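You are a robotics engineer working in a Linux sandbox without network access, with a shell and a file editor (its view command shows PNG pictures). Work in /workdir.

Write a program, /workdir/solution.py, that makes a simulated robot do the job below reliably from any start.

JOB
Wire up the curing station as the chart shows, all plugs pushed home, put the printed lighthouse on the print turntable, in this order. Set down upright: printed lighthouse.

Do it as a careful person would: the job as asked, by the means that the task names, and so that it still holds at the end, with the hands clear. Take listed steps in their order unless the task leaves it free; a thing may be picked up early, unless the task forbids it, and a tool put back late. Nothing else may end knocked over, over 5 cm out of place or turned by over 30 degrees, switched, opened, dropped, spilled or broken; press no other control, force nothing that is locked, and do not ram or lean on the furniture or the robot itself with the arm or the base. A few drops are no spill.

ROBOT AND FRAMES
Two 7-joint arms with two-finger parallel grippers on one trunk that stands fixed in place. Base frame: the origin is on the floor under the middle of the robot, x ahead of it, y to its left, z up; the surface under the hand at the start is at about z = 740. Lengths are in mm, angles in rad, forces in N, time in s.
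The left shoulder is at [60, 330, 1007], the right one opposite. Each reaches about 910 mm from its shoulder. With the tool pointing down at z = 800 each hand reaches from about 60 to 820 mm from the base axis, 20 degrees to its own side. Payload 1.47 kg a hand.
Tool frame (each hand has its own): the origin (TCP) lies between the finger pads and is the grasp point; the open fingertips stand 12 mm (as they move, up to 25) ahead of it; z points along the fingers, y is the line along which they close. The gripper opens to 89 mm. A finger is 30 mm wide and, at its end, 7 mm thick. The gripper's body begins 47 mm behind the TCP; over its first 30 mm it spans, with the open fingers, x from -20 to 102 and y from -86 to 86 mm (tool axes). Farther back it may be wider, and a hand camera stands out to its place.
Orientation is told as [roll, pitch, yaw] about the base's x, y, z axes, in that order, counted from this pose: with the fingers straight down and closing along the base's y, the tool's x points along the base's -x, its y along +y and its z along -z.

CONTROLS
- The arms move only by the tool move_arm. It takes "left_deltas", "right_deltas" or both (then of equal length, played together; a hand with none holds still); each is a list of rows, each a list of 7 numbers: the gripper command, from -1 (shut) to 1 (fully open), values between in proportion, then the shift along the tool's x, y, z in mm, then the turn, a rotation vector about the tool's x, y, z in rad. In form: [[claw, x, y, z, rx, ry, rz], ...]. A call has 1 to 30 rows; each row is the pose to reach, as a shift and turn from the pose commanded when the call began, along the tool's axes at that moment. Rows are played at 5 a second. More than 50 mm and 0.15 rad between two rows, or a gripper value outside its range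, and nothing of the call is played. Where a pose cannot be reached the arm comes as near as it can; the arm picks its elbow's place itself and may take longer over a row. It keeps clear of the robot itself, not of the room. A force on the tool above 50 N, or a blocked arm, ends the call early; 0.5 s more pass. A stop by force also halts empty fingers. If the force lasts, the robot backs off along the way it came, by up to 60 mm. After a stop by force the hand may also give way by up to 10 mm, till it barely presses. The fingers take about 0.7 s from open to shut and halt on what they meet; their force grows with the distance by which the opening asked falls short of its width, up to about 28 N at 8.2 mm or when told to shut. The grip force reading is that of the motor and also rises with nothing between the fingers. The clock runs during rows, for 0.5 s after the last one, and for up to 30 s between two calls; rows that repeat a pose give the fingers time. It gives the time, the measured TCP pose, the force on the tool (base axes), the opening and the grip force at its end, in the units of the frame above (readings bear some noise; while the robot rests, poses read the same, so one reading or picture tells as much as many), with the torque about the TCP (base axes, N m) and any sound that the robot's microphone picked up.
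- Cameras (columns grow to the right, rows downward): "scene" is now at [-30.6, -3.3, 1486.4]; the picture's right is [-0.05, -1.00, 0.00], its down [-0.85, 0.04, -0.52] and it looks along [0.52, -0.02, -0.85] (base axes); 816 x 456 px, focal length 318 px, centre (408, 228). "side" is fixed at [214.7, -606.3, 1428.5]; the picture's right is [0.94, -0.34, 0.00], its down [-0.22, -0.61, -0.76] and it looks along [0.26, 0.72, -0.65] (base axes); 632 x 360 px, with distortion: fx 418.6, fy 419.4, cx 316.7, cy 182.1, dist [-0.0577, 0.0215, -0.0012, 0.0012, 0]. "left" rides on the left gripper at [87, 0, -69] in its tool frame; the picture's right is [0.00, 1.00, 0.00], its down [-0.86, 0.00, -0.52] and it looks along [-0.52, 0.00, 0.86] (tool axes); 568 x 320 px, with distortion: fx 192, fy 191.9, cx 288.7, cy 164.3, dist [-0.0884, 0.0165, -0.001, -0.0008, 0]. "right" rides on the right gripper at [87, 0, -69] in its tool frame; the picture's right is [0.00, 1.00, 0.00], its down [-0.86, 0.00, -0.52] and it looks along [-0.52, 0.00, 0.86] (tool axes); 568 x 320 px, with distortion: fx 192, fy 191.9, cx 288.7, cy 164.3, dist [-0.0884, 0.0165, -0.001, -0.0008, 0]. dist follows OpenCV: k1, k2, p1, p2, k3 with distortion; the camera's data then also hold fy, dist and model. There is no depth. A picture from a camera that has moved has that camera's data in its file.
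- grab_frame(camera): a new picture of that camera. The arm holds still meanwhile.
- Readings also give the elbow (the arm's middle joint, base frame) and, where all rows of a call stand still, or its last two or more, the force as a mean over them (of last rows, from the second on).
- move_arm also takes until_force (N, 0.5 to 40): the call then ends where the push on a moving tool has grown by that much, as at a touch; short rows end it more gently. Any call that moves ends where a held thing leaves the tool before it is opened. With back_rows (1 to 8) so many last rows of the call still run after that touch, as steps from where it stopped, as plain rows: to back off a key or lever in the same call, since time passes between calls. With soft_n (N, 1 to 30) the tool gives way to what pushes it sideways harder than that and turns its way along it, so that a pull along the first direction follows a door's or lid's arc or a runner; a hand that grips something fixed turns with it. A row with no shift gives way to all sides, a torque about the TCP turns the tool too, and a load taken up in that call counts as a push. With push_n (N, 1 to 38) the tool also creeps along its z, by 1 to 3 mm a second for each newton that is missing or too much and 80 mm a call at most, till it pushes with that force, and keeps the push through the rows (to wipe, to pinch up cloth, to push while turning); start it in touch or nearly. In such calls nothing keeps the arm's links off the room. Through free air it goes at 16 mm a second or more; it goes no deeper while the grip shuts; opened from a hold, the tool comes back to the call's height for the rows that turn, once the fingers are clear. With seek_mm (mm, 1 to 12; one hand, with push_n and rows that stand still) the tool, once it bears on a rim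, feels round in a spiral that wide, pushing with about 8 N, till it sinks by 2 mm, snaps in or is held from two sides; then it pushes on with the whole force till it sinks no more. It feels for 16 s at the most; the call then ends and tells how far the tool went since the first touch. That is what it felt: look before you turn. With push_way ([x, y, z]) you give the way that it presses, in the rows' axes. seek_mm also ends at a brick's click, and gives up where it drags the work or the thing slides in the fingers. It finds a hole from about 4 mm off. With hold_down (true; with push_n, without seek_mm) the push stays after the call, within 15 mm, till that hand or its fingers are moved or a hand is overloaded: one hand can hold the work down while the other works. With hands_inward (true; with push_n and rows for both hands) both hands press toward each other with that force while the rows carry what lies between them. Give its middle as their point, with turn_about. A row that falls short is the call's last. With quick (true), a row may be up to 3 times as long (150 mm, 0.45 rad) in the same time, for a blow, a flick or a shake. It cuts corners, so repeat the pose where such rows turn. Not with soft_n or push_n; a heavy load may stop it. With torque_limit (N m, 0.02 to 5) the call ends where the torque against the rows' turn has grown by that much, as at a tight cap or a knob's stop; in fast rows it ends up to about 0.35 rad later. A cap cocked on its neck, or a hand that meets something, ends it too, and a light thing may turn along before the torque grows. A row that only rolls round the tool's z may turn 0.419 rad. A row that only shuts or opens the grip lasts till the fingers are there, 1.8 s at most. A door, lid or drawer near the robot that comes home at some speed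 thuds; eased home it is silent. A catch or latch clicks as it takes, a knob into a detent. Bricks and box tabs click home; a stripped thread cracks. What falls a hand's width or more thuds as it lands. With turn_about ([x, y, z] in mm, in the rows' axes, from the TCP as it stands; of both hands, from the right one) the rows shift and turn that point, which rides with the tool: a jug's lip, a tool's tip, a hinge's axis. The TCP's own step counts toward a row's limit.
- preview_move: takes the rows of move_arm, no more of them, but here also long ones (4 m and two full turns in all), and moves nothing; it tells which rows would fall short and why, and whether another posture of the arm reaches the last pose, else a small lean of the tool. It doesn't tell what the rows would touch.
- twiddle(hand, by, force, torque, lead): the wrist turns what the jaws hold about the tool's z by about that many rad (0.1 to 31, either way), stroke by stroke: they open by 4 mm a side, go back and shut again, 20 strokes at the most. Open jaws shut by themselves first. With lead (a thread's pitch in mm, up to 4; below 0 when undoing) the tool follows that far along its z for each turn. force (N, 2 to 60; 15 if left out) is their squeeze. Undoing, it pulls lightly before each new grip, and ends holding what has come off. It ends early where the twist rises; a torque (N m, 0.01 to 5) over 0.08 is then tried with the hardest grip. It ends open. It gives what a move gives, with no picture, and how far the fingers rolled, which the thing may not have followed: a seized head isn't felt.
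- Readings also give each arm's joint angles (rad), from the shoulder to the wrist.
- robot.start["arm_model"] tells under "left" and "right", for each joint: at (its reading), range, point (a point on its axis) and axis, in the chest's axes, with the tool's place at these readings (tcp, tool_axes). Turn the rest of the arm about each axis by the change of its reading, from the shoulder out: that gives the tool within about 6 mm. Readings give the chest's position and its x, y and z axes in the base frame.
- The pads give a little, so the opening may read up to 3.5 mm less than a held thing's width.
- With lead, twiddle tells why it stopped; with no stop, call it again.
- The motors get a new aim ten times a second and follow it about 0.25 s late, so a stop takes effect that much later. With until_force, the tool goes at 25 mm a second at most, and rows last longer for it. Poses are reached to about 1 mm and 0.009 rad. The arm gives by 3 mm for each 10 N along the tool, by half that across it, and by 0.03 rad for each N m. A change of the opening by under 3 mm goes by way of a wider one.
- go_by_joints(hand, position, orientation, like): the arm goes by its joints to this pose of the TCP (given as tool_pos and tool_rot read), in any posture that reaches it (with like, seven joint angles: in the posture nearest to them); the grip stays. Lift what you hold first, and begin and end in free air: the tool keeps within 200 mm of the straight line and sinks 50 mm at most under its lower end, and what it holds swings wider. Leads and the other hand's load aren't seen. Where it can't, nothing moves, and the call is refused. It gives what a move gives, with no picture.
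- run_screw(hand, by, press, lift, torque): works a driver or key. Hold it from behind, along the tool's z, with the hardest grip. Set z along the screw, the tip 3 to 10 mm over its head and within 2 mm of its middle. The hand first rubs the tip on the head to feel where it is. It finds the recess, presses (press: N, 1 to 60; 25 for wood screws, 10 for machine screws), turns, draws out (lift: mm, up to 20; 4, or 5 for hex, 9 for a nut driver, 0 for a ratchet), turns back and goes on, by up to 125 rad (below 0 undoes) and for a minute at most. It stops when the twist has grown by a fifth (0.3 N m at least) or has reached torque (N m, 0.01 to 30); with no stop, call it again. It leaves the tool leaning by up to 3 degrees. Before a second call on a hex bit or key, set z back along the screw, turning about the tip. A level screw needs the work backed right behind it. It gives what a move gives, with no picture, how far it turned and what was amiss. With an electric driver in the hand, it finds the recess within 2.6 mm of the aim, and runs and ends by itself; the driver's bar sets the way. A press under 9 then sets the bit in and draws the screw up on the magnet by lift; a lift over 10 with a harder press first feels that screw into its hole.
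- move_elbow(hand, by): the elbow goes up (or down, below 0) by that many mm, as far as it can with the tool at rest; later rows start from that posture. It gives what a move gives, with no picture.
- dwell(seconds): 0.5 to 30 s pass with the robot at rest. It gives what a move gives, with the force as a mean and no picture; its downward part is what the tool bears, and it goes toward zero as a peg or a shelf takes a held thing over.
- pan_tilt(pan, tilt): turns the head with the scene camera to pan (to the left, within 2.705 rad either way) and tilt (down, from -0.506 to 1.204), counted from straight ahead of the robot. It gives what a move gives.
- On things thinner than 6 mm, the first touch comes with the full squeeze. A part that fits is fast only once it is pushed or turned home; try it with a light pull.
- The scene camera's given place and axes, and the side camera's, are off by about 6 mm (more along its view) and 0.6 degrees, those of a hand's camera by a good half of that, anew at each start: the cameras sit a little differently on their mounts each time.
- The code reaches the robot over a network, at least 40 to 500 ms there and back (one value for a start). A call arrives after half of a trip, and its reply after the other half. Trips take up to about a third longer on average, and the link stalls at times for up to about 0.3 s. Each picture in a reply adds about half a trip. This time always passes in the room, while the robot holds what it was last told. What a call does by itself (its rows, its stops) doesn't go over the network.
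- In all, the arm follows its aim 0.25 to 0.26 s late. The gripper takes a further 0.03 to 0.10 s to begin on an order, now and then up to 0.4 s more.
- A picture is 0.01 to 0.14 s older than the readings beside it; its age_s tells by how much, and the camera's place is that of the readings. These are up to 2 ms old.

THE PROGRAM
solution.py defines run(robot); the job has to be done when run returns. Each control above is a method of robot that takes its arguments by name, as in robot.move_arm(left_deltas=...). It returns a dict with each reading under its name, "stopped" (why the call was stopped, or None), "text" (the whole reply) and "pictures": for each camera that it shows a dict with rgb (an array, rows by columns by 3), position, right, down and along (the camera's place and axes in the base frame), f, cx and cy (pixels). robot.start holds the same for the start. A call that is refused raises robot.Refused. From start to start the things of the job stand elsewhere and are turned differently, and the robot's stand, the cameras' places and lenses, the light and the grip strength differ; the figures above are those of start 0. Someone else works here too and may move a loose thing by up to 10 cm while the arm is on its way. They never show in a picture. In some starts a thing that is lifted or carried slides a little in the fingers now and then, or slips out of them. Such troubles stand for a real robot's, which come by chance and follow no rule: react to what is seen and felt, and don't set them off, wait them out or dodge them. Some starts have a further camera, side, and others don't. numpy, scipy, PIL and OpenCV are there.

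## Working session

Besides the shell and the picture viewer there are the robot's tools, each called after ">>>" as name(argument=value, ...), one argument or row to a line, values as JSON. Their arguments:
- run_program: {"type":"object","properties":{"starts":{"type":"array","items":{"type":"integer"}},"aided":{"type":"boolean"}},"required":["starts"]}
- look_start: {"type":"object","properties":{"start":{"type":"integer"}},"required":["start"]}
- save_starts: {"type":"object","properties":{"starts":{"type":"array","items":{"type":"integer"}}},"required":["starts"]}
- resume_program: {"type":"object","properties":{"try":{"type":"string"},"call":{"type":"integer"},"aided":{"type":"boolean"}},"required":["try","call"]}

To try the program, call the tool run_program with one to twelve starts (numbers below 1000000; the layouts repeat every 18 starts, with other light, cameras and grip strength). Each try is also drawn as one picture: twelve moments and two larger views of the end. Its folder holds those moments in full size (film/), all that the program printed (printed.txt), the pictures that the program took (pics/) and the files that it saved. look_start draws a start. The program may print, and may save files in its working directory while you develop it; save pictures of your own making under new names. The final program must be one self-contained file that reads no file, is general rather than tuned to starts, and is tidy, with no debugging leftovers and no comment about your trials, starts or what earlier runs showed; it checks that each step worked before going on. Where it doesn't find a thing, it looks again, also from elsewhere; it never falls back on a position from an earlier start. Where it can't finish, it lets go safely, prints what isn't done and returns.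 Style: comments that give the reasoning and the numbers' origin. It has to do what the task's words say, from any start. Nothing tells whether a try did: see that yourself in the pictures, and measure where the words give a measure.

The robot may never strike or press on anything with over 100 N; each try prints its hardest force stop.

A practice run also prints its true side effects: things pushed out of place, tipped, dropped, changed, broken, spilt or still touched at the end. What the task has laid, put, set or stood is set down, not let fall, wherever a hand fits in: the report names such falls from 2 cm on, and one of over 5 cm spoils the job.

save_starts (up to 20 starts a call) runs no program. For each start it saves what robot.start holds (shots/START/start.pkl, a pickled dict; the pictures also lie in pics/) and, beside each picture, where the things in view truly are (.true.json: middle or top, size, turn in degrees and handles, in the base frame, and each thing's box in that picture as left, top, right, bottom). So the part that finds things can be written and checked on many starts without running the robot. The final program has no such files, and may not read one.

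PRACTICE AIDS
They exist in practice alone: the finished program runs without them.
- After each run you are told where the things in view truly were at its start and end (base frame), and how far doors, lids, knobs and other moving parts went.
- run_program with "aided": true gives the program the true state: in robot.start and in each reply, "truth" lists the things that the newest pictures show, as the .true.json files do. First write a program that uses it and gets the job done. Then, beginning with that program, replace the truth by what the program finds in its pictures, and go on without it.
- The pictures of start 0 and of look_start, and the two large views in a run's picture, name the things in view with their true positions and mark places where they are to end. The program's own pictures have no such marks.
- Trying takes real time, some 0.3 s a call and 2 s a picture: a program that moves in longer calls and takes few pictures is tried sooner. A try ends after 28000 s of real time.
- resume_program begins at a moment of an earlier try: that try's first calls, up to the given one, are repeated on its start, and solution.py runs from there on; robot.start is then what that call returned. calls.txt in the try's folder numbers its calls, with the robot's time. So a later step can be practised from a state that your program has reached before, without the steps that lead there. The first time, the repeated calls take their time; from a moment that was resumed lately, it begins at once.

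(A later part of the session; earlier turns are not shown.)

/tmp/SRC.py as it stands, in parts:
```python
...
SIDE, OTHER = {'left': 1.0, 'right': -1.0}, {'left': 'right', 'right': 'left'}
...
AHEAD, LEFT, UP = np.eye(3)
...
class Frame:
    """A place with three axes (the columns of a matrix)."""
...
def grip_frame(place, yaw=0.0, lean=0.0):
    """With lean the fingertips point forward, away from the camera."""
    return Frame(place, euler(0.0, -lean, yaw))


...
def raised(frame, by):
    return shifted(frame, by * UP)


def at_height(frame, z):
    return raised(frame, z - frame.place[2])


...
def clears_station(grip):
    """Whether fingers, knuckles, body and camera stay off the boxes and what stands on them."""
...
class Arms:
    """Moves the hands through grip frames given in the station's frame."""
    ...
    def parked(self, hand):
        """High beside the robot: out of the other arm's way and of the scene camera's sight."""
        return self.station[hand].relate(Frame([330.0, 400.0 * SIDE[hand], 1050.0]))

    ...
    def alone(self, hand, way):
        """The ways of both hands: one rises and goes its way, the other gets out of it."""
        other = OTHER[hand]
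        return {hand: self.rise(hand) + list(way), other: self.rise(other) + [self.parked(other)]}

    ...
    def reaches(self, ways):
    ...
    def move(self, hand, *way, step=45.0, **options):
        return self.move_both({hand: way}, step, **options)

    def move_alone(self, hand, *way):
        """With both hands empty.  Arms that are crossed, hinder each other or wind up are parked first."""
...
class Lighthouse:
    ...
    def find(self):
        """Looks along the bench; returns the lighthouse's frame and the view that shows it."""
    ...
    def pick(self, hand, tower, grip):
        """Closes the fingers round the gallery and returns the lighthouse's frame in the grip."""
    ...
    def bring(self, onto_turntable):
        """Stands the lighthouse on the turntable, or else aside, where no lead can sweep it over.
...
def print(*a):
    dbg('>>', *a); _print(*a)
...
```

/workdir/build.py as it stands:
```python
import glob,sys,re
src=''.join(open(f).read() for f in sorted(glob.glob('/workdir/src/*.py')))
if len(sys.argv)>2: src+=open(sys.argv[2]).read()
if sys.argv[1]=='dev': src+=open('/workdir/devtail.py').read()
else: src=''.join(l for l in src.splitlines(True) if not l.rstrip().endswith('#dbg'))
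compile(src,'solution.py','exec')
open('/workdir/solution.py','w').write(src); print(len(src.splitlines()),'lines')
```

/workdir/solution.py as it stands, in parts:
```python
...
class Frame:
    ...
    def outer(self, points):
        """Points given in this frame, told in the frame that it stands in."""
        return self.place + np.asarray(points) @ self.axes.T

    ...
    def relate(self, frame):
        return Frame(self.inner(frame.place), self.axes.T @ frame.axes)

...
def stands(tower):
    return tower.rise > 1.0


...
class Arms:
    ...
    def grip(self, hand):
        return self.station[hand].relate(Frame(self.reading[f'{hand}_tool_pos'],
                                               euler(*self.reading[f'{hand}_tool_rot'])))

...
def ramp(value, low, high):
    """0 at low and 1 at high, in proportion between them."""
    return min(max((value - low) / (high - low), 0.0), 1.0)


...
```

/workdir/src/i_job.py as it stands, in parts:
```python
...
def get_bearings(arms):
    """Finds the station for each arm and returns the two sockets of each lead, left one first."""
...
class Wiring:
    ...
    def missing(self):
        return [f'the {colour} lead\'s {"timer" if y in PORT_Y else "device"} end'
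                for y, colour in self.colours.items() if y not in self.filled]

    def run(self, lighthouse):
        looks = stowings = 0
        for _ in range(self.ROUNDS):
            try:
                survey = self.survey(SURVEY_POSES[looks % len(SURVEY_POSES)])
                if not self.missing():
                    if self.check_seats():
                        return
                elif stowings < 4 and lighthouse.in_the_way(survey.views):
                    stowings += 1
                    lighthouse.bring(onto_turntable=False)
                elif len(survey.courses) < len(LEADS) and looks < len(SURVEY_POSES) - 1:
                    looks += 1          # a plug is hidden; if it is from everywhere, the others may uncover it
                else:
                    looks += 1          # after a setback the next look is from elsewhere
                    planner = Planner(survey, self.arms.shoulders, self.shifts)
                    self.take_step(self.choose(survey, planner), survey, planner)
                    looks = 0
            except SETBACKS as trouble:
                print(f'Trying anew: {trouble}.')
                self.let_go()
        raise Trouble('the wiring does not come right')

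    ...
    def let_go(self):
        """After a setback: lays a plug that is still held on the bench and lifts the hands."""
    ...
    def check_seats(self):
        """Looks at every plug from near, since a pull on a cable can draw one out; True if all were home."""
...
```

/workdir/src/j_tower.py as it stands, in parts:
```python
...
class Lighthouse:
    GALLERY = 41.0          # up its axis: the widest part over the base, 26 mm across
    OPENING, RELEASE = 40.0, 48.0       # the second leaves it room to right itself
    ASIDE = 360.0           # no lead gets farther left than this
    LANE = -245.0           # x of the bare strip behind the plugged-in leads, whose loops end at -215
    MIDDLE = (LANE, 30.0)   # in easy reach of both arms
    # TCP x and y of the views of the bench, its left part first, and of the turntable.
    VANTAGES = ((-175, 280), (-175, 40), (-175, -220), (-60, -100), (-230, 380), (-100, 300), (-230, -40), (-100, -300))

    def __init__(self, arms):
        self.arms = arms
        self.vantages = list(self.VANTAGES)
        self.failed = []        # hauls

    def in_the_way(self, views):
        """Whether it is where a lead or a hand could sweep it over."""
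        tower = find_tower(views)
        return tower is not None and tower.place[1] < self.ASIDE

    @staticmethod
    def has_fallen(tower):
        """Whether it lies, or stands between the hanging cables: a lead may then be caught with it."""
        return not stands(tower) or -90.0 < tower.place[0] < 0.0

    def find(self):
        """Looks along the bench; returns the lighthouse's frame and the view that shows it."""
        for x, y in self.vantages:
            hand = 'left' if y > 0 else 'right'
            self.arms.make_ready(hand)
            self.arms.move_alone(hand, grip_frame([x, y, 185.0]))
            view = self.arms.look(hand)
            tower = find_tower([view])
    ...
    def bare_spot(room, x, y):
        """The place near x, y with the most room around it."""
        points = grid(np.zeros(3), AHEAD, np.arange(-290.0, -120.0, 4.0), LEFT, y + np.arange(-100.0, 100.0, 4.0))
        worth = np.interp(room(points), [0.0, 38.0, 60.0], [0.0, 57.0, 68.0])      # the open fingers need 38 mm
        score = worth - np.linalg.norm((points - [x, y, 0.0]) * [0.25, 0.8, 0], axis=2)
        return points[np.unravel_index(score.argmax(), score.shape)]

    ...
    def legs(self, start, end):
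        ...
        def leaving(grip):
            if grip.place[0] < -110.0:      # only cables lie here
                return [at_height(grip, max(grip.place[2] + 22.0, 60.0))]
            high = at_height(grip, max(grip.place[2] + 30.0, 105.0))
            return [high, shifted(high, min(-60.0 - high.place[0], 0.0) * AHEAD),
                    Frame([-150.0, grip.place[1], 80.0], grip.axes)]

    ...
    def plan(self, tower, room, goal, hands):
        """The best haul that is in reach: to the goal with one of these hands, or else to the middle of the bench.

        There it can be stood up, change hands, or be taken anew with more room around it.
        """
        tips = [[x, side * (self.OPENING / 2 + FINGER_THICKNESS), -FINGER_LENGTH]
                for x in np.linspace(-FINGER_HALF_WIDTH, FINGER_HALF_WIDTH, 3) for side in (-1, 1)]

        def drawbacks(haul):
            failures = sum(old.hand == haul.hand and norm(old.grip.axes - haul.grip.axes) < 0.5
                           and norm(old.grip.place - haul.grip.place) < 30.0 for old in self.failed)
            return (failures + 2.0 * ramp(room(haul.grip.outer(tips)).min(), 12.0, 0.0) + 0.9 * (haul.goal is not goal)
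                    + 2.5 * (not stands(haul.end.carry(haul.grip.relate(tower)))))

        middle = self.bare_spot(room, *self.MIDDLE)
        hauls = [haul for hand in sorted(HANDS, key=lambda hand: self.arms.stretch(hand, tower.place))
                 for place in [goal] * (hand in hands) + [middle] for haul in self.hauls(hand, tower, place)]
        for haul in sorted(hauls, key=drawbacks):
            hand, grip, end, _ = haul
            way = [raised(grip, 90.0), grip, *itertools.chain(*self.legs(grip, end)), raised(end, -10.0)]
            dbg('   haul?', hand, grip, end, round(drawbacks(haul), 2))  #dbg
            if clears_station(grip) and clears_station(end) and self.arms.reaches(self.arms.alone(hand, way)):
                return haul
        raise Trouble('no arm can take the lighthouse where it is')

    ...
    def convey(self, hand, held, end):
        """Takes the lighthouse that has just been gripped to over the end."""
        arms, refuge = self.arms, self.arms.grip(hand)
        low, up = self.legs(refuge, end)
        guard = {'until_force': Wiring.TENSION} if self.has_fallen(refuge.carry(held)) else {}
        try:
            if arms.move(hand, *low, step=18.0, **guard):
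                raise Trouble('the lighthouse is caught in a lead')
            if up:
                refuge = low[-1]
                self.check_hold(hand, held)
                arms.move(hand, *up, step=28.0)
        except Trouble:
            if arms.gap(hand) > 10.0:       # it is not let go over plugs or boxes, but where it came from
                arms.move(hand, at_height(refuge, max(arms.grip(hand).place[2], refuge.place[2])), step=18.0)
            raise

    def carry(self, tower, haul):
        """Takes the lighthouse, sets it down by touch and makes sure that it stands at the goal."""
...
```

```bash
cd /workdir && python3 - <<'E'
def sub(f,a,b,n=1):
    s=open('src/'+f).read(); assert s.count(a)==n,(f,a,s.count(a)); open('src/'+f,'w').write(s.replace(a,b))
sub('i_job.py',"""                if not self.missing():
                    if self.check_seats():""","""                lighthouse.hanging = bool(self.filled)
                if not self.missing():
                    if self.check_seats():""")
sub('j_tower.py',"""    MIDDLE = (LANE, 30.0)   # in easy reach of both arms
""","")
sub('j_tower.py',"""        self.failed = []        # hauls
""","""        self.failed = []        # hauls
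        self.hanging = False    # whether cables hang from plugs in their sockets
""")
sub('j_tower.py','''    @staticmethod
    def has_fallen(tower):
        """Whether it lies, or stands between the hanging cables: a lead may then be caught with it."""
        return not stands(tower) or -90.0 < tower.place[0] < 0.0
''','''    def may_snag(self, tower):
        """Whether it lies, or stands between hanging cables: a lead may then be caught with it."""
        return self.hanging and (not stands(tower) or -90.0 < tower.place[0] < 0.0)
''')
sub('j_tower.py',"self.has_fallen(","self.may_snag(",2)
sub('j_tower.py',"""            if grip.place[0] < -110.0:      # only cables lie here
""","""            if grip.place[0] < (-110.0 if self.hanging else 0.0):       # nothing here is higher than a plug
""")
sub('j_tower.py','''        """The best haul that is in reach: to the goal with one of these hands, or else to the middle of the bench.
''','''        """The best haul that is in reach: to the goal with one of these hands, or else to a stopover.
''')
sub('j_tower.py',"""            return (failures + 2.0 * ramp(room(haul.grip.outer(tips)).min(), 12.0, 0.0) + 0.9 * (haul.goal is not goal)
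                    + 2.5 * (not stands(haul.end.carry(haul.grip.relate(tower)))))

        middle = self.bare_spot(room, *self.MIDDLE)
""","""            return (3.0 * failures + 2.5 * (not stands(haul.end.carry(haul.grip.relate(tower))))
                    + 2.0 * ramp(room(haul.grip.outer(tips)).min(), 12.0, 0.0) + 0.9 * (haul.goal is not goal))

        # Both arms reach the bench's middle, but at first the leads lie there.
        stopover = self.bare_spot(room, self.LANE, 30.0 if self.hanging else 320.0)
""")
sub('j_tower.py',"[goal] * (hand in hands) + [middle]","[goal] * (hand in hands) + [stopover]")
E
sed -n '/def convey/,$p' src/j_tower.py; python3 build.py final;  awk 'length>120 {print FNR": "$0}' solution.py
```

```text
    def convey(self, hand, held, end):
        """Takes the lighthouse that has just been gripped to over the end."""
        arms, refuge = self.arms, self.arms.grip(hand)
        low, up = self.legs(refuge, end)
        guard = {'until_force': Wiring.TENSION} if self.may_snag(refuge.carry(held)) else {}
        try:
            if arms.move(hand, *low, step=18.0, **guard):
                raise Trouble('the lighthouse is caught in a lead')
            if up:
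                refuge = low[-1]
                self.check_hold(hand, held)
                arms.move(hand, *up, step=28.0)
        except Trouble:
            if arms.gap(hand) > 10.0:       # it is not let go over plugs or boxes, but where it came from
                arms.move(hand, at_height(refuge, max(arms.grip(hand).place[2], refuge.place[2])), step=18.0)
            raise

    def carry(self, tower, haul):
        """Takes the lighthouse, sets it down by touch and makes sure that it stands at the goal."""
        arms, (hand, grip, end, goal) = self.arms, haul
        dbg('HAUL', hand, grip, end)  #dbg
        self.failed.append(haul)
        try:
            self.convey(hand, self.pick(hand, tower, grip), end)
        finally:
            self.let_go(hand)
            self.vantages.sort(key=lambda place: norm(arms.grip(hand).place[:2] + [40.0, 0.0] - place))
        view = arms.look(hand)
        now = fit_tower(view, Frame(goal, UPRIGHT))
        dbg('   tower set', now, round(likeness([view], 'purple', TOWER, now), 2)); dbg_truth(self.arms, 'lighthouse')  #dbg
        if likeness([view], 'purple', TOWER, now) < 0.7 or norm(now.place - goal) > 14.0:
            raise Trouble('the lighthouse does not stand where it was set down')
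        self.failed.pop()

    def bring(self, onto_turntable):
        """Stands the lighthouse on the turntable, or else aside, where no lead can sweep it over.

        If it had fallen, it is only stood up and False is returned: a plug may have been pulled meanwhile.
        """
        fallen = False
        for _ in range(10 if onto_turntable else 4):
            try:
                tower, view = self.find()
                there = norm(tower.place - TURNTABLE) < 14.0 if onto_turntable else tower.place[1] > self.ASIDE
                if there and stands(tower):
                    return True
                room, goal, hands = room_in(view), None, ()
                if onto_turntable and self.may_snag(tower):
                    fallen = True
                elif fallen:
                    return False
                elif onto_turntable:        # the turntable is on the right arm's side
                    self.arms.stretch_out('right')
                    goal, hands = TURNTABLE, ['right']
                elif stands(tower):
                    goal, hands = self.bare_spot(room, -200.0, self.ASIDE + 28.0), HANDS
                haul = self.plan(tower, room, goal, hands)
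                self.carry(tower, haul)
                if haul.goal is goal:
                    return True
            except SETBACKS as trouble:
                print(f'Trying anew: {trouble}.')
        raise Trouble('the lighthouse could not be moved')


# ---------------------------------------------------------------- the whole
def run(robot):
    arms, wiring = Arms(robot), None
    try:
        wiring, lighthouse = Wiring(arms, get_bearings(arms)), Lighthouse(arms)
        for _ in range(4):
            wiring.run(lighthouse)
            if lighthouse.bring(onto_turntable=True):
                break
        else:
            raise Trouble('the lighthouse keeps falling')
        print('Done: all plugs are home, and the lighthouse stands on the turntable.')
    except SETBACKS as trouble:
        undone = wiring.missing() if wiring else ['the wiring']
        print(f'Giving up: {trouble}. Not done: {", ".join(undone + ["the lighthouse"])}.')
    for hand in HANDS:
        with contextlib.suppress(Trouble):
            arms.move_alone(hand, arms.parked(hand))

1932 lines
```

```bash
cd /workdir && python3 - <<'E'
def sub(f,a,b,n=1):
    s=open('src/'+f).read(); assert s.count(a)==n,(f,a,s.count(a)); open('src/'+f,'w').write(s.replace(a,b))
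sub('j_tower.py',"""            if grip.place[0] < (-110.0 if self.hanging else 0.0):       # nothing here is higher than a plug
                return [at_height(grip, max(grip.place[2] + 22.0, 60.0))]
""","""            low = at_height(grip, max(grip.place[2] + 22.0, 60.0))
            if grip.place[0] < -110.0:      # nothing here is higher than a plug, and the hand has room to turn
                return [low]
            if not self.hanging:
                return [low, Frame([-130.0, *low.place[1:]], grip.axes)]
""")
E
cat e1.py
```

```text
# experiment: lay the lighthouse down on purpose with several headings, then run the recovery and the turntable haul
def run(robot):
    arms = Arms(robot)
    get_bearings(arms)
    L = Lighthouse(arms)
    rng = np.random.default_rng(int(abs(robot.start['left_tool_pos'][0]) * 10))
    L.MIDDLE = (-250.0, 30.0)
    for n in range(3):
        try:
            tower, view = L.find()
            if stands(tower):
                hand = min(HANDS, key=lambda h: arms.stretch(h, tower.place))
                back = rng.random() < 0.5
                lean, after = ((0.5, -0.9), (-0.7, 0.55))[int(back)]
                grip = grip_frame(tower.outer([41, 0, 0]) + 6 * UP, SIDE[hand] * (1.3 if back else 0.0), lean)
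                L.pick(hand, tower, grip)
                spot = L.bare_spot(view, -235.0, rng.uniform(100, 330))
                end = grip_frame(spot + 31 * UP, SIDE[hand] * rng.uniform(-0.5, 2.3), after)
                arms.move(hand, *L.way(arms.grip(hand), end), step=18.0)
                L.let_go(hand)
                dbg('LAID', end)
                tower, view = L.find()
            goal = L.bare_spot(view, *L.MIDDLE)
            haul = L.plan(tower, goal, HANDS)
            print('lying', tower, 'haul', haul and haul.hand, haul and haul.grip)
            if haul: L.carry(tower, goal, haul); print('stood')
        except Trouble as t:
            print('exp', t)
    L.bring(True)
    print('on turntable')
    arms.move_both({hand: arms.rise(hand) + [arms.parked(hand)] for hand in HANDS})
```

```bash
cd /workdir && cat > e4.py <<'E'

# experiment: lay the lighthouse down on purpose with several headings, then stow it and bring it to the turntable
def run(robot):
    arms = Arms(robot)
    get_bearings(arms)
    L = Lighthouse(arms)
    rng = np.random.default_rng(int(abs(robot.start['left_tool_pos'][0]) * 10))
    for n in range(3):
        try:
            tower, view = L.find()
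            hand = 'left'
            if stands(tower):
                for _ in range(60):
                    back = rng.random() < 0.5
                    lean, after = ((0.5, -0.9), (-0.7, 0.55))[int(back)]
                    grip = grip_frame(tower.outer([41, 0, 0]) + 6 * UP, SIDE[hand] * (1.3 if back else 0.0), lean)
                    end = grip_frame([rng.uniform(-250, -80), rng.uniform(300, 375), 31], rng.uniform(-0.5, 2.6), after)
                    way = [at_height(grip, 110), at_height(end, 110), raised(end, 25)]
                    if clears_station(end) and clears_station(grip) and arms.reaches(arms.alone(hand, [grip] + way)): break
                L.pick(hand, tower, grip)
                try:
                    arms.move(hand, *way, step=18.0)
                finally:
                    L.let_go(hand)
                print('laid', L.find()[0])
        except Trouble as t:
            print('setup', t)
        try:
            L.bring(False); print('stowed', L.find()[0])
        except Trouble as t:
            print('exp', t)
    L.hanging = True
    print(L.bring(True) or L.bring(True))
    arms.move_alone('right', arms.parked('right'))
E
python3 build.py dev e4.py
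```

```text
2077 lines
```

>>> run_program(
  starts=[1,2,5,8,10,16],
  aided=true,
)

```text
start 1: the program ran to its end; ended at 211 s after 129 calls; force stops 0; side effects: none; picture: runs/026_start1/film.png
truly, at the start (base frame, mm): red lead middle [423.0, 17.0, 744.0]; red plug middle [514.0, 78.0, 747.0], turned -57.0 degrees; red plug middle [549.0, 23.0, 747.0], turned -57.0 degrees; green lead middle [379.0, -183.0, 743.0]; green plug middle [500.0, -179.0, 747.0], turned -104.0 degrees; green plug middle [484.0, -243.0, 747.0], turned -104.0 degrees; blue lead middle [287.0, 150.0, 743.0]; blue plug middle [397.0, 198.0, 747.0], turned -82.0 degrees; blue plug middle [406.0, 133.0, 747.0], turned -82.0 degrees; yellow lead middle [364.0, -1.0, 743.0]; yellow plug middle [483.0, -20.0, 747.0], turned -115.0 degrees; yellow plug middle [455.0, -80.0, 747.0], turned -115.0 degrees; printed lighthouse middle [501.0, 272.0, 770.0], turned -73.0 degrees; print turntable top [626.0, -205.0, 816.0], turned -90.0 degrees; short mould wall middle [415.0, -495.0, 773.0], turned -90.0 degrees; long mould wall middle [461.0, -495.0, 773.0], turned -90.0 degrees
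truly, at the end (base frame, mm): red lead middle [423.0, 17.0, 744.0]; red plug middle [514.0, 78.0, 747.0], turned -57.0 degrees; red plug middle [549.0, 23.0, 747.0], turned -57.0 degrees; green lead middle [379.0, -183.0, 743.0]; green plug middle [500.0, -179.0, 747.0], turned -104.0 degrees; green plug middle [484.0, -243.0, 747.0], turned -104.0 degrees; blue lead middle [287.0, 150.0, 743.0]; blue plug middle [397.0, 198.0, 747.0], turned -82.0 degrees; blue plug middle [406.0, 133.0, 747.0], turned -82.0 degrees; yellow lead middle [364.0, -1.0, 743.0]; yellow plug middle [483.0, -20.0, 747.0], turned -115.0 degrees; yellow plug middle [455.0, -80.0, 747.0], turned -115.0 degrees; printed lighthouse middle [375.0, 300.0, 770.0], turned 61.0 degrees; print turntable top [626.0, -205.0, 816.0], turned -90.0 degrees; enamel pot middle [328.0, 430.0, 761.0], turned -90.0 degrees; enamel pot middle [323.0, 510.0, 761.0], turned -90.0 degrees
laid (-111.2 356.8 15.6 y-83 r-4)
stowed (-197.2 383.4 -0.0 y0 r90)
laid (-121.3 324.4 15.1 y-151 r-4)
Trying anew: an arm fell short of its goal.
Trying anew: an arm fell short of its goal.
Trying anew: an arm fell short of its goal.
Trying anew: an arm fell short of its goal.
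exp the lighthouse could not be moved
setup an arm fell short of its goal
Trying anew: an arm fell short of its goal.
Trying anew: an arm fell short of its goal.
Trying anew: an arm fell short of its goal.
Trying anew: an arm fell short of its goal.
exp the lighthouse could not be moved
Trying anew: an arm fell short of its goal.
Trying anew: an arm fell short of its goal.
Trying anew: an arm fell short of its goal.
Trying anew: an arm fell short of its goal.
Trying anew: an arm fell short of its goal.
Trying anew: an arm fell short of its goal.
Trying anew: an arm fell short of its goal.
Trying anew: an arm fell short of its goal.
Trying anew: an arm fell short of its goal.
Trying anew: an arm fell short of its goal.
Traceback (most recent call last):
  File "solution.py", line 2072, in run
    _run(p)
    ~~~~^^^
  File "solution.py", line 1996, in run
    print(L.bring(True) or L.bring(True))
          ~~~~~~~^^^^^^
  File "solution.py", line 1942, in bring
    raise Trouble('the lighthouse could not be moved')
<run_path>.Trouble: the lighthouse could not be moved

cpu 9 s, wall 27:13 +289

start 2: the program ran to its end; ended at 329 s after 211 calls; force stops 0; side effects: none; picture: runs/026_start2/film.png
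truly, at the start (base frame, mm): red lead middle [469.0, 67.0, 743.0]; red plug middle [580.0, 115.0, 747.0], turned -83.0 degrees; red plug middle [588.0, 49.0, 747.0], turned -83.0 degrees; green lead middle [463.0, -260.0, 743.0]; green plug middle [569.0, -202.0, 747.0], turned -72.0 degrees; green plug middle [583.0, -266.0, 747.0], turned -78.0 degrees; blue lead middle [395.0, 233.0, 743.0]; blue plug middle [511.0, 200.0, 747.0], turned -122.0 degrees; blue plug middle [476.0, 144.0, 747.0], turned -122.0 degrees; yellow lead middle [509.0, -167.0, 743.0]; yellow plug middle [604.0, -94.0, 747.0], turned -67.0 degrees; yellow plug middle [629.0, -154.0, 747.0], turned -67.0 degrees; printed lighthouse middle [571.0, 322.0, 770.0], turned 19.0 degrees; print turntable top [726.0, -205.0, 816.0], turned -90.0 degrees; short mould wall middle [469.0, -495.0, 773.0], turned -90.0 degrees; short mould wall middle [515.0, -495.0, 773.0], turned -90.0 degrees
truly, at the end (base frame, mm): red lead middle [469.0, 67.0, 743.0]; red plug middle [580.0, 115.0, 747.0], turned -83.0 degrees; red plug middle [588.0, 49.0, 747.0], turned -83.0 degrees; green lead middle [463.0, -260.0, 743.0]; green plug middle [569.0, -202.0, 747.0], turned -72.0 degrees; green plug middle [583.0, -266.0, 747.0], turned -78.0 degrees; blue lead middle [395.0, 233.0, 743.0]; blue plug middle [511.0, 199.0, 747.0], turned -122.0 degrees; blue plug middle [476.0, 144.0, 747.0], turned -122.0 degrees; yellow lead middle [509.0, -167.0, 743.0]; yellow plug middle [604.0, -94.0, 747.0], turned -67.0 degrees; yellow plug middle [629.0, -154.0, 747.0], turned -67.0 degrees; printed lighthouse middle [726.0, -203.0, 846.0], turned 34.0 degrees; print turntable top [726.0, -205.0, 816.0], turned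 -90.0 degrees; enamel pot middle [428.0, 430.0, 761.0], turned -90.0 degrees; enamel pot middle [423.0, 510.0, 761.0], turned -90.0 degrees
laid (-147.0 315.8 16.8 y-164 r-4)
stowed (-194.3 383.6 0.0 y0 r90)
laid (-114.0 381.1 16.8 y-80 r-4)
Trying anew: the fingers did not close on the lighthouse.
stowed (-188.6 382.8 -0.0 y0 r90)
laid (-215.9 265.1 16.0 y60 r-4)
stowed (-192.0 382.9 0.0 y0 r90)
True
cpu 17 s, wall 27:13 +460

start 5: the program ran to its end; ended at 508 s after 266 calls; force stops 0; side effects: none; picture: runs/026_start5/film.png
truly, at the start (base frame, mm): red lead middle [329.0, 71.0, 744.0]; red plug middle [448.0, 81.0, 747.0], turned -100.0 degrees; red plug middle [438.0, 16.0, 747.0], turned -102.0 degrees; green lead middle [325.0, -259.0, 743.0]; green plug middle [426.0, -193.0, 747.0], turned -73.0 degrees; green plug middle [445.0, -256.0, 747.0], turned -73.0 degrees; blue lead middle [418.0, 84.0, 743.0]; blue plug middle [539.0, 91.0, 747.0], turned -103.0 degrees; blue plug middle [523.0, 26.0, 747.0], turned -103.0 degrees; yellow lead middle [344.0, -65.0, 743.0]; yellow plug middle [464.0, -69.0, 747.0], turned -108.0 degrees; yellow plug middle [444.0, -132.0, 747.0], turned -108.0 degrees; printed lighthouse middle [521.0, 274.0, 770.0], turned 170.0 degrees; print turntable top [626.0, -205.0, 816.0], turned -90.0 degrees; enamel pot middle [328.0, 430.0, 761.0], turned -90.0 degrees; red tape gun middle [512.0, 449.0, 769.0], turned 10.0 degrees
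truly, at the end (base frame, mm): red lead middle [329.0, 71.0, 744.0]; red plug middle [448.0, 81.0, 747.0], turned -100.0 degrees; red plug middle [438.0, 16.0, 747.0], turned -102.0 degrees; green lead middle [325.0, -259.0, 743.0]; green plug middle [426.0, -193.0, 747.0], turned -73.0 degrees; green plug middle [445.0, -256.0, 747.0], turned -73.0 degrees; blue lead middle [418.0, 84.0, 743.0]; blue plug middle [539.0, 91.0, 747.0], turned -103.0 degrees; blue plug middle [523.0, 26.0, 747.0], turned -103.0 degrees; yellow lead middle [344.0, -65.0, 743.0]; yellow plug middle [464.0, -69.0, 747.0], turned -108.0 degrees; yellow plug middle [444.0, -132.0, 747.0], turned -108.0 degrees; printed lighthouse middle [625.0, -203.0, 846.0], turned 24.0 degrees; print turntable top [626.0, -205.0, 816.0], turned -90.0 degrees; enamel pot middle [328.0, 430.0, 761.0], turned -90.0 degrees; short mould wall middle [369.0, -495.0, 773.0], turned -90.0 degrees
laid (-232.4 296.7 15.2 y15 r-4)
Trying anew: an arm fell short of its goal.
stowed (-200.6 384.4 -0.0 y0 r90)
laid (-56.3 354.8 15.4 y176 r-4)
Trying anew: the fingers did not close on the lighthouse.
stowed (-193.4 384.6 0.0 y0 r90)
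laid (-166.2 306.7 15.7 y127 r-4)
stowed (-201.6 384.1 0.0 y0 r90)
True
cpu 21 s, wall 27:13 +725

start 8: the program ran to its end; ended at 353 s after 203 calls; force stops 0; side effects: none; picture: runs/026_start8/film.png
truly, at the start (base frame, mm): red lead middle [322.0, 57.0, 743.0]; red plug middle [437.0, 20.0, 747.0], turned -123.0 degrees; red plug middle [401.0, -35.0, 747.0], turned -123.0 degrees; green lead middle [326.0, -337.0, 743.0]; green plug middle [413.0, -254.0, 747.0], turned -62.0 degrees; green plug middle [444.0, -312.0, 747.0], turned -62.0 degrees; blue lead middle [274.0, 123.0, 744.0]; blue plug middle [389.0, 162.0, 747.0], turned -88.0 degrees; blue plug middle [392.0, 96.0, 747.0], turned -87.0 degrees; yellow lead middle [309.0, -131.0, 743.0]; yellow plug middle [429.0, -119.0, 747.0], turned -100.0 degrees; yellow plug middle [418.0, -184.0, 747.0], turned -100.0 degrees; printed lighthouse middle [298.0, 253.0, 770.0], turned 28.0 degrees; print turntable top [576.0, -255.0, 816.0], turned -90.0 degrees; long mould wall middle [411.0, -545.0, 773.0], turned -90.0 degrees; short mould wall middle [365.0, -545.0, 773.0], turned -90.0 degrees
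truly, at the end (base frame, mm): red lead middle [322.0, 57.0, 743.0]; red plug middle [437.0, 20.0, 747.0], turned -123.0 degrees; red plug middle [401.0, -35.0, 747.0], turned -123.0 degrees; green lead middle [326.0, -337.0, 743.0]; green plug middle [413.0, -254.0, 747.0], turned -62.0 degrees; green plug middle [444.0, -312.0, 747.0], turned -62.0 degrees; blue lead middle [274.0, 123.0, 744.0]; blue plug middle [389.0, 162.0, 747.0], turned -88.0 degrees; blue plug middle [392.0, 96.0, 747.0], turned -87.0 degrees; yellow lead middle [309.0, -131.0, 743.0]; yellow plug middle [429.0, -119.0, 747.0], turned -100.0 degrees; yellow plug middle [418.0, -184.0, 747.0], turned -100.0 degrees; printed lighthouse middle [577.0, -253.0, 846.0], turned -153.0 degrees; print turntable top [576.0, -255.0, 816.0], turned -90.0 degrees; enamel pot middle [278.0, 380.0, 761.0], turned -90.0 degrees; enamel pot middle [273.0, 460.0, 761.0], turned -90.0 degrees
laid (-230.5 415.5 15.4 y-85 r-4)
stowed (-194.3 384.9 -0.0 y0 r90)
laid (-56.2 369.4 17.4 y-138 r-4)
stowed (-193.7 384.8 0.0 y0 r90)
laid (-205.5 350.6 15.5 y-145 r-4)
stowed (-197.0 384.6 0.0 y0 r90)
True
cpu 16 s, wall 27:12 +488

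start 10: the program ran to its end; ended at 406 s after 231 calls; force stops 0; side effects: none; picture: runs/026_start10/film.png
truly, at the start (base frame, mm): red lead middle [427.0, 189.0, 743.0]; red plug middle [540.0, 148.0, 747.0], turned -125.0 degrees; red plug middle [502.0, 94.0, 747.0], turned -125.0 degrees; green lead middle [432.0, -220.0, 743.0]; green plug middle [538.0, -162.0, 747.0], turned -77.0 degrees; green plug middle [553.0, -227.0, 747.0], turned -77.0 degrees; blue lead middle [370.0, 226.0, 744.0]; blue plug middle [451.0, 316.0, 747.0], turned -58.0 degrees; blue plug middle [486.0, 259.0, 747.0], turned -57.0 degrees; yellow lead middle [488.0, 8.0, 743.0]; yellow plug middle [604.0, -23.0, 747.0], turned -121.0 degrees; yellow plug middle [571.0, -80.0, 747.0], turned -121.0 degrees; printed lighthouse middle [499.0, 387.0, 770.0], turned -158.0 degrees; print turntable top [676.0, -105.0, 816.0], turned -90.0 degrees; short mould wall middle [419.0, -395.0, 773.0], turned -90.0 degrees; short mould wall middle [465.0, -395.0, 773.0], turned -90.0 degrees
truly, at the end (base frame, mm): red lead middle [427.0, 189.0, 743.0]; red plug middle [540.0, 148.0, 747.0], turned -125.0 degrees; red plug middle [502.0, 94.0, 747.0], turned -125.0 degrees; green lead middle [432.0, -220.0, 743.0]; green plug middle [538.0, -162.0, 747.0], turned -77.0 degrees; green plug middle [553.0, -227.0, 747.0], turned -77.0 degrees; blue lead middle [370.0, 226.0, 744.0]; blue plug middle [451.0, 316.0, 747.0], turned -58.0 degrees; blue plug middle [486.0, 259.0, 747.0], turned -57.0 degrees; yellow lead middle [488.0, 8.0, 743.0]; yellow plug middle [604.0, -23.0, 747.0], turned -121.0 degrees; yellow plug middle [571.0, -80.0, 747.0], turned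 -121.0 degrees; printed lighthouse middle [675.0, -104.0, 846.0], turned 173.0 degrees; print turntable top [676.0, -105.0, 816.0], turned -90.0 degrees; short mould wall middle [419.0, -395.0, 773.0], turned -90.0 degrees; short mould wall middle [465.0, -395.0, 773.0], turned -90.0 degrees
laid (-201.4 374.6 15.5 y-103 r-4)
stowed (-193.6 383.3 -0.0 y0 r90)
laid (-185.5 355.8 15.2 y-178 r-4)
stowed (-194.2 383.4 -0.0 y0 r90)
laid (-186.4 334.0 15.8 y124 r-4)
Trying anew: stopped in row 11 (left hand): the held thing left the tool; the commanded pose is now the measured one.
stowed (-192.9 382.9 -0.0 y0 r90)
True
cpu 18 s, wall 27:56 +538

start 16: the program ran to its end; ended at 332 s after 202 calls; force stops 0; side effects: none; picture: runs/026_start16/film.png
truly, at the start (base frame, mm): red lead middle [494.0, 86.0, 744.0]; red plug middle [619.0, 89.0, 747.0], turned -104.0 degrees; red plug middle [594.0, 26.0, 747.0], turned -101.0 degrees; green lead middle [508.0, -291.0, 743.0]; green plug middle [627.0, -275.0, 747.0], turned -98.0 degrees; green plug middle [618.0, -340.0, 747.0], turned -98.0 degrees; blue lead middle [482.0, 124.0, 744.0]; blue plug middle [573.0, 202.0, 747.0], turned -65.0 degrees; blue plug middle [602.0, 143.0, 747.0], turned -67.0 degrees; yellow lead middle [459.0, -109.0, 743.0]; yellow plug middle [579.0, -116.0, 747.0], turned -109.0 degrees; yellow plug middle [558.0, -178.0, 747.0], turned -109.0 degrees; printed lighthouse middle [610.0, 309.0, 770.0], turned -7.0 degrees; print turntable top [726.0, -205.0, 816.0], turned -90.0 degrees; enamel pot middle [428.0, 430.0, 761.0], turned -90.0 degrees; red tape gun middle [612.0, 449.0, 769.0], turned 10.0 degrees
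truly, at the end (base frame, mm): red lead middle [494.0, 86.0, 744.0]; red plug middle [619.0, 89.0, 747.0], turned -104.0 degrees; red plug middle [594.0, 26.0, 747.0], turned -101.0 degrees; green lead middle [508.0, -291.0, 743.0]; green plug middle [627.0, -275.0, 747.0], turned -98.0 degrees; green plug middle [618.0, -340.0, 747.0], turned -98.0 degrees; blue lead middle [482.0, 124.0, 744.0]; blue plug middle [573.0, 202.0, 747.0], turned -65.0 degrees; blue plug middle [602.0, 143.0, 747.0], turned -67.0 degrees; yellow lead middle [459.0, -109.0, 743.0]; yellow plug middle [579.0, -116.0, 747.0], turned -109.0 degrees; yellow plug middle [558.0, -178.0, 747.0], turned -109.0 degrees; printed lighthouse middle [727.0, -205.0, 846.0], turned 80.0 degrees; print turntable top [726.0, -205.0, 816.0], turned -90.0 degrees; enamel pot middle [428.0, 430.0, 761.0], turned -90.0 degrees; enamel pot middle [423.0, 510.0, 761.0], turned -90.0 degrees
laid (-158.6 387.0 15.4 y-157 r-4)
stowed (-194.0 386.1 -0.0 y0 r90)
laid (-262.3 377.6 15.3 y-51 r-4)
stowed (-190.9 380.0 -0.0 y0 r90)
laid (-165.4 337.3 15.6 y-73 r-4)
stowed (-196.4 385.3 -0.0 y0 r90)
True
cpu 15 s, wall 27:54 +445
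```

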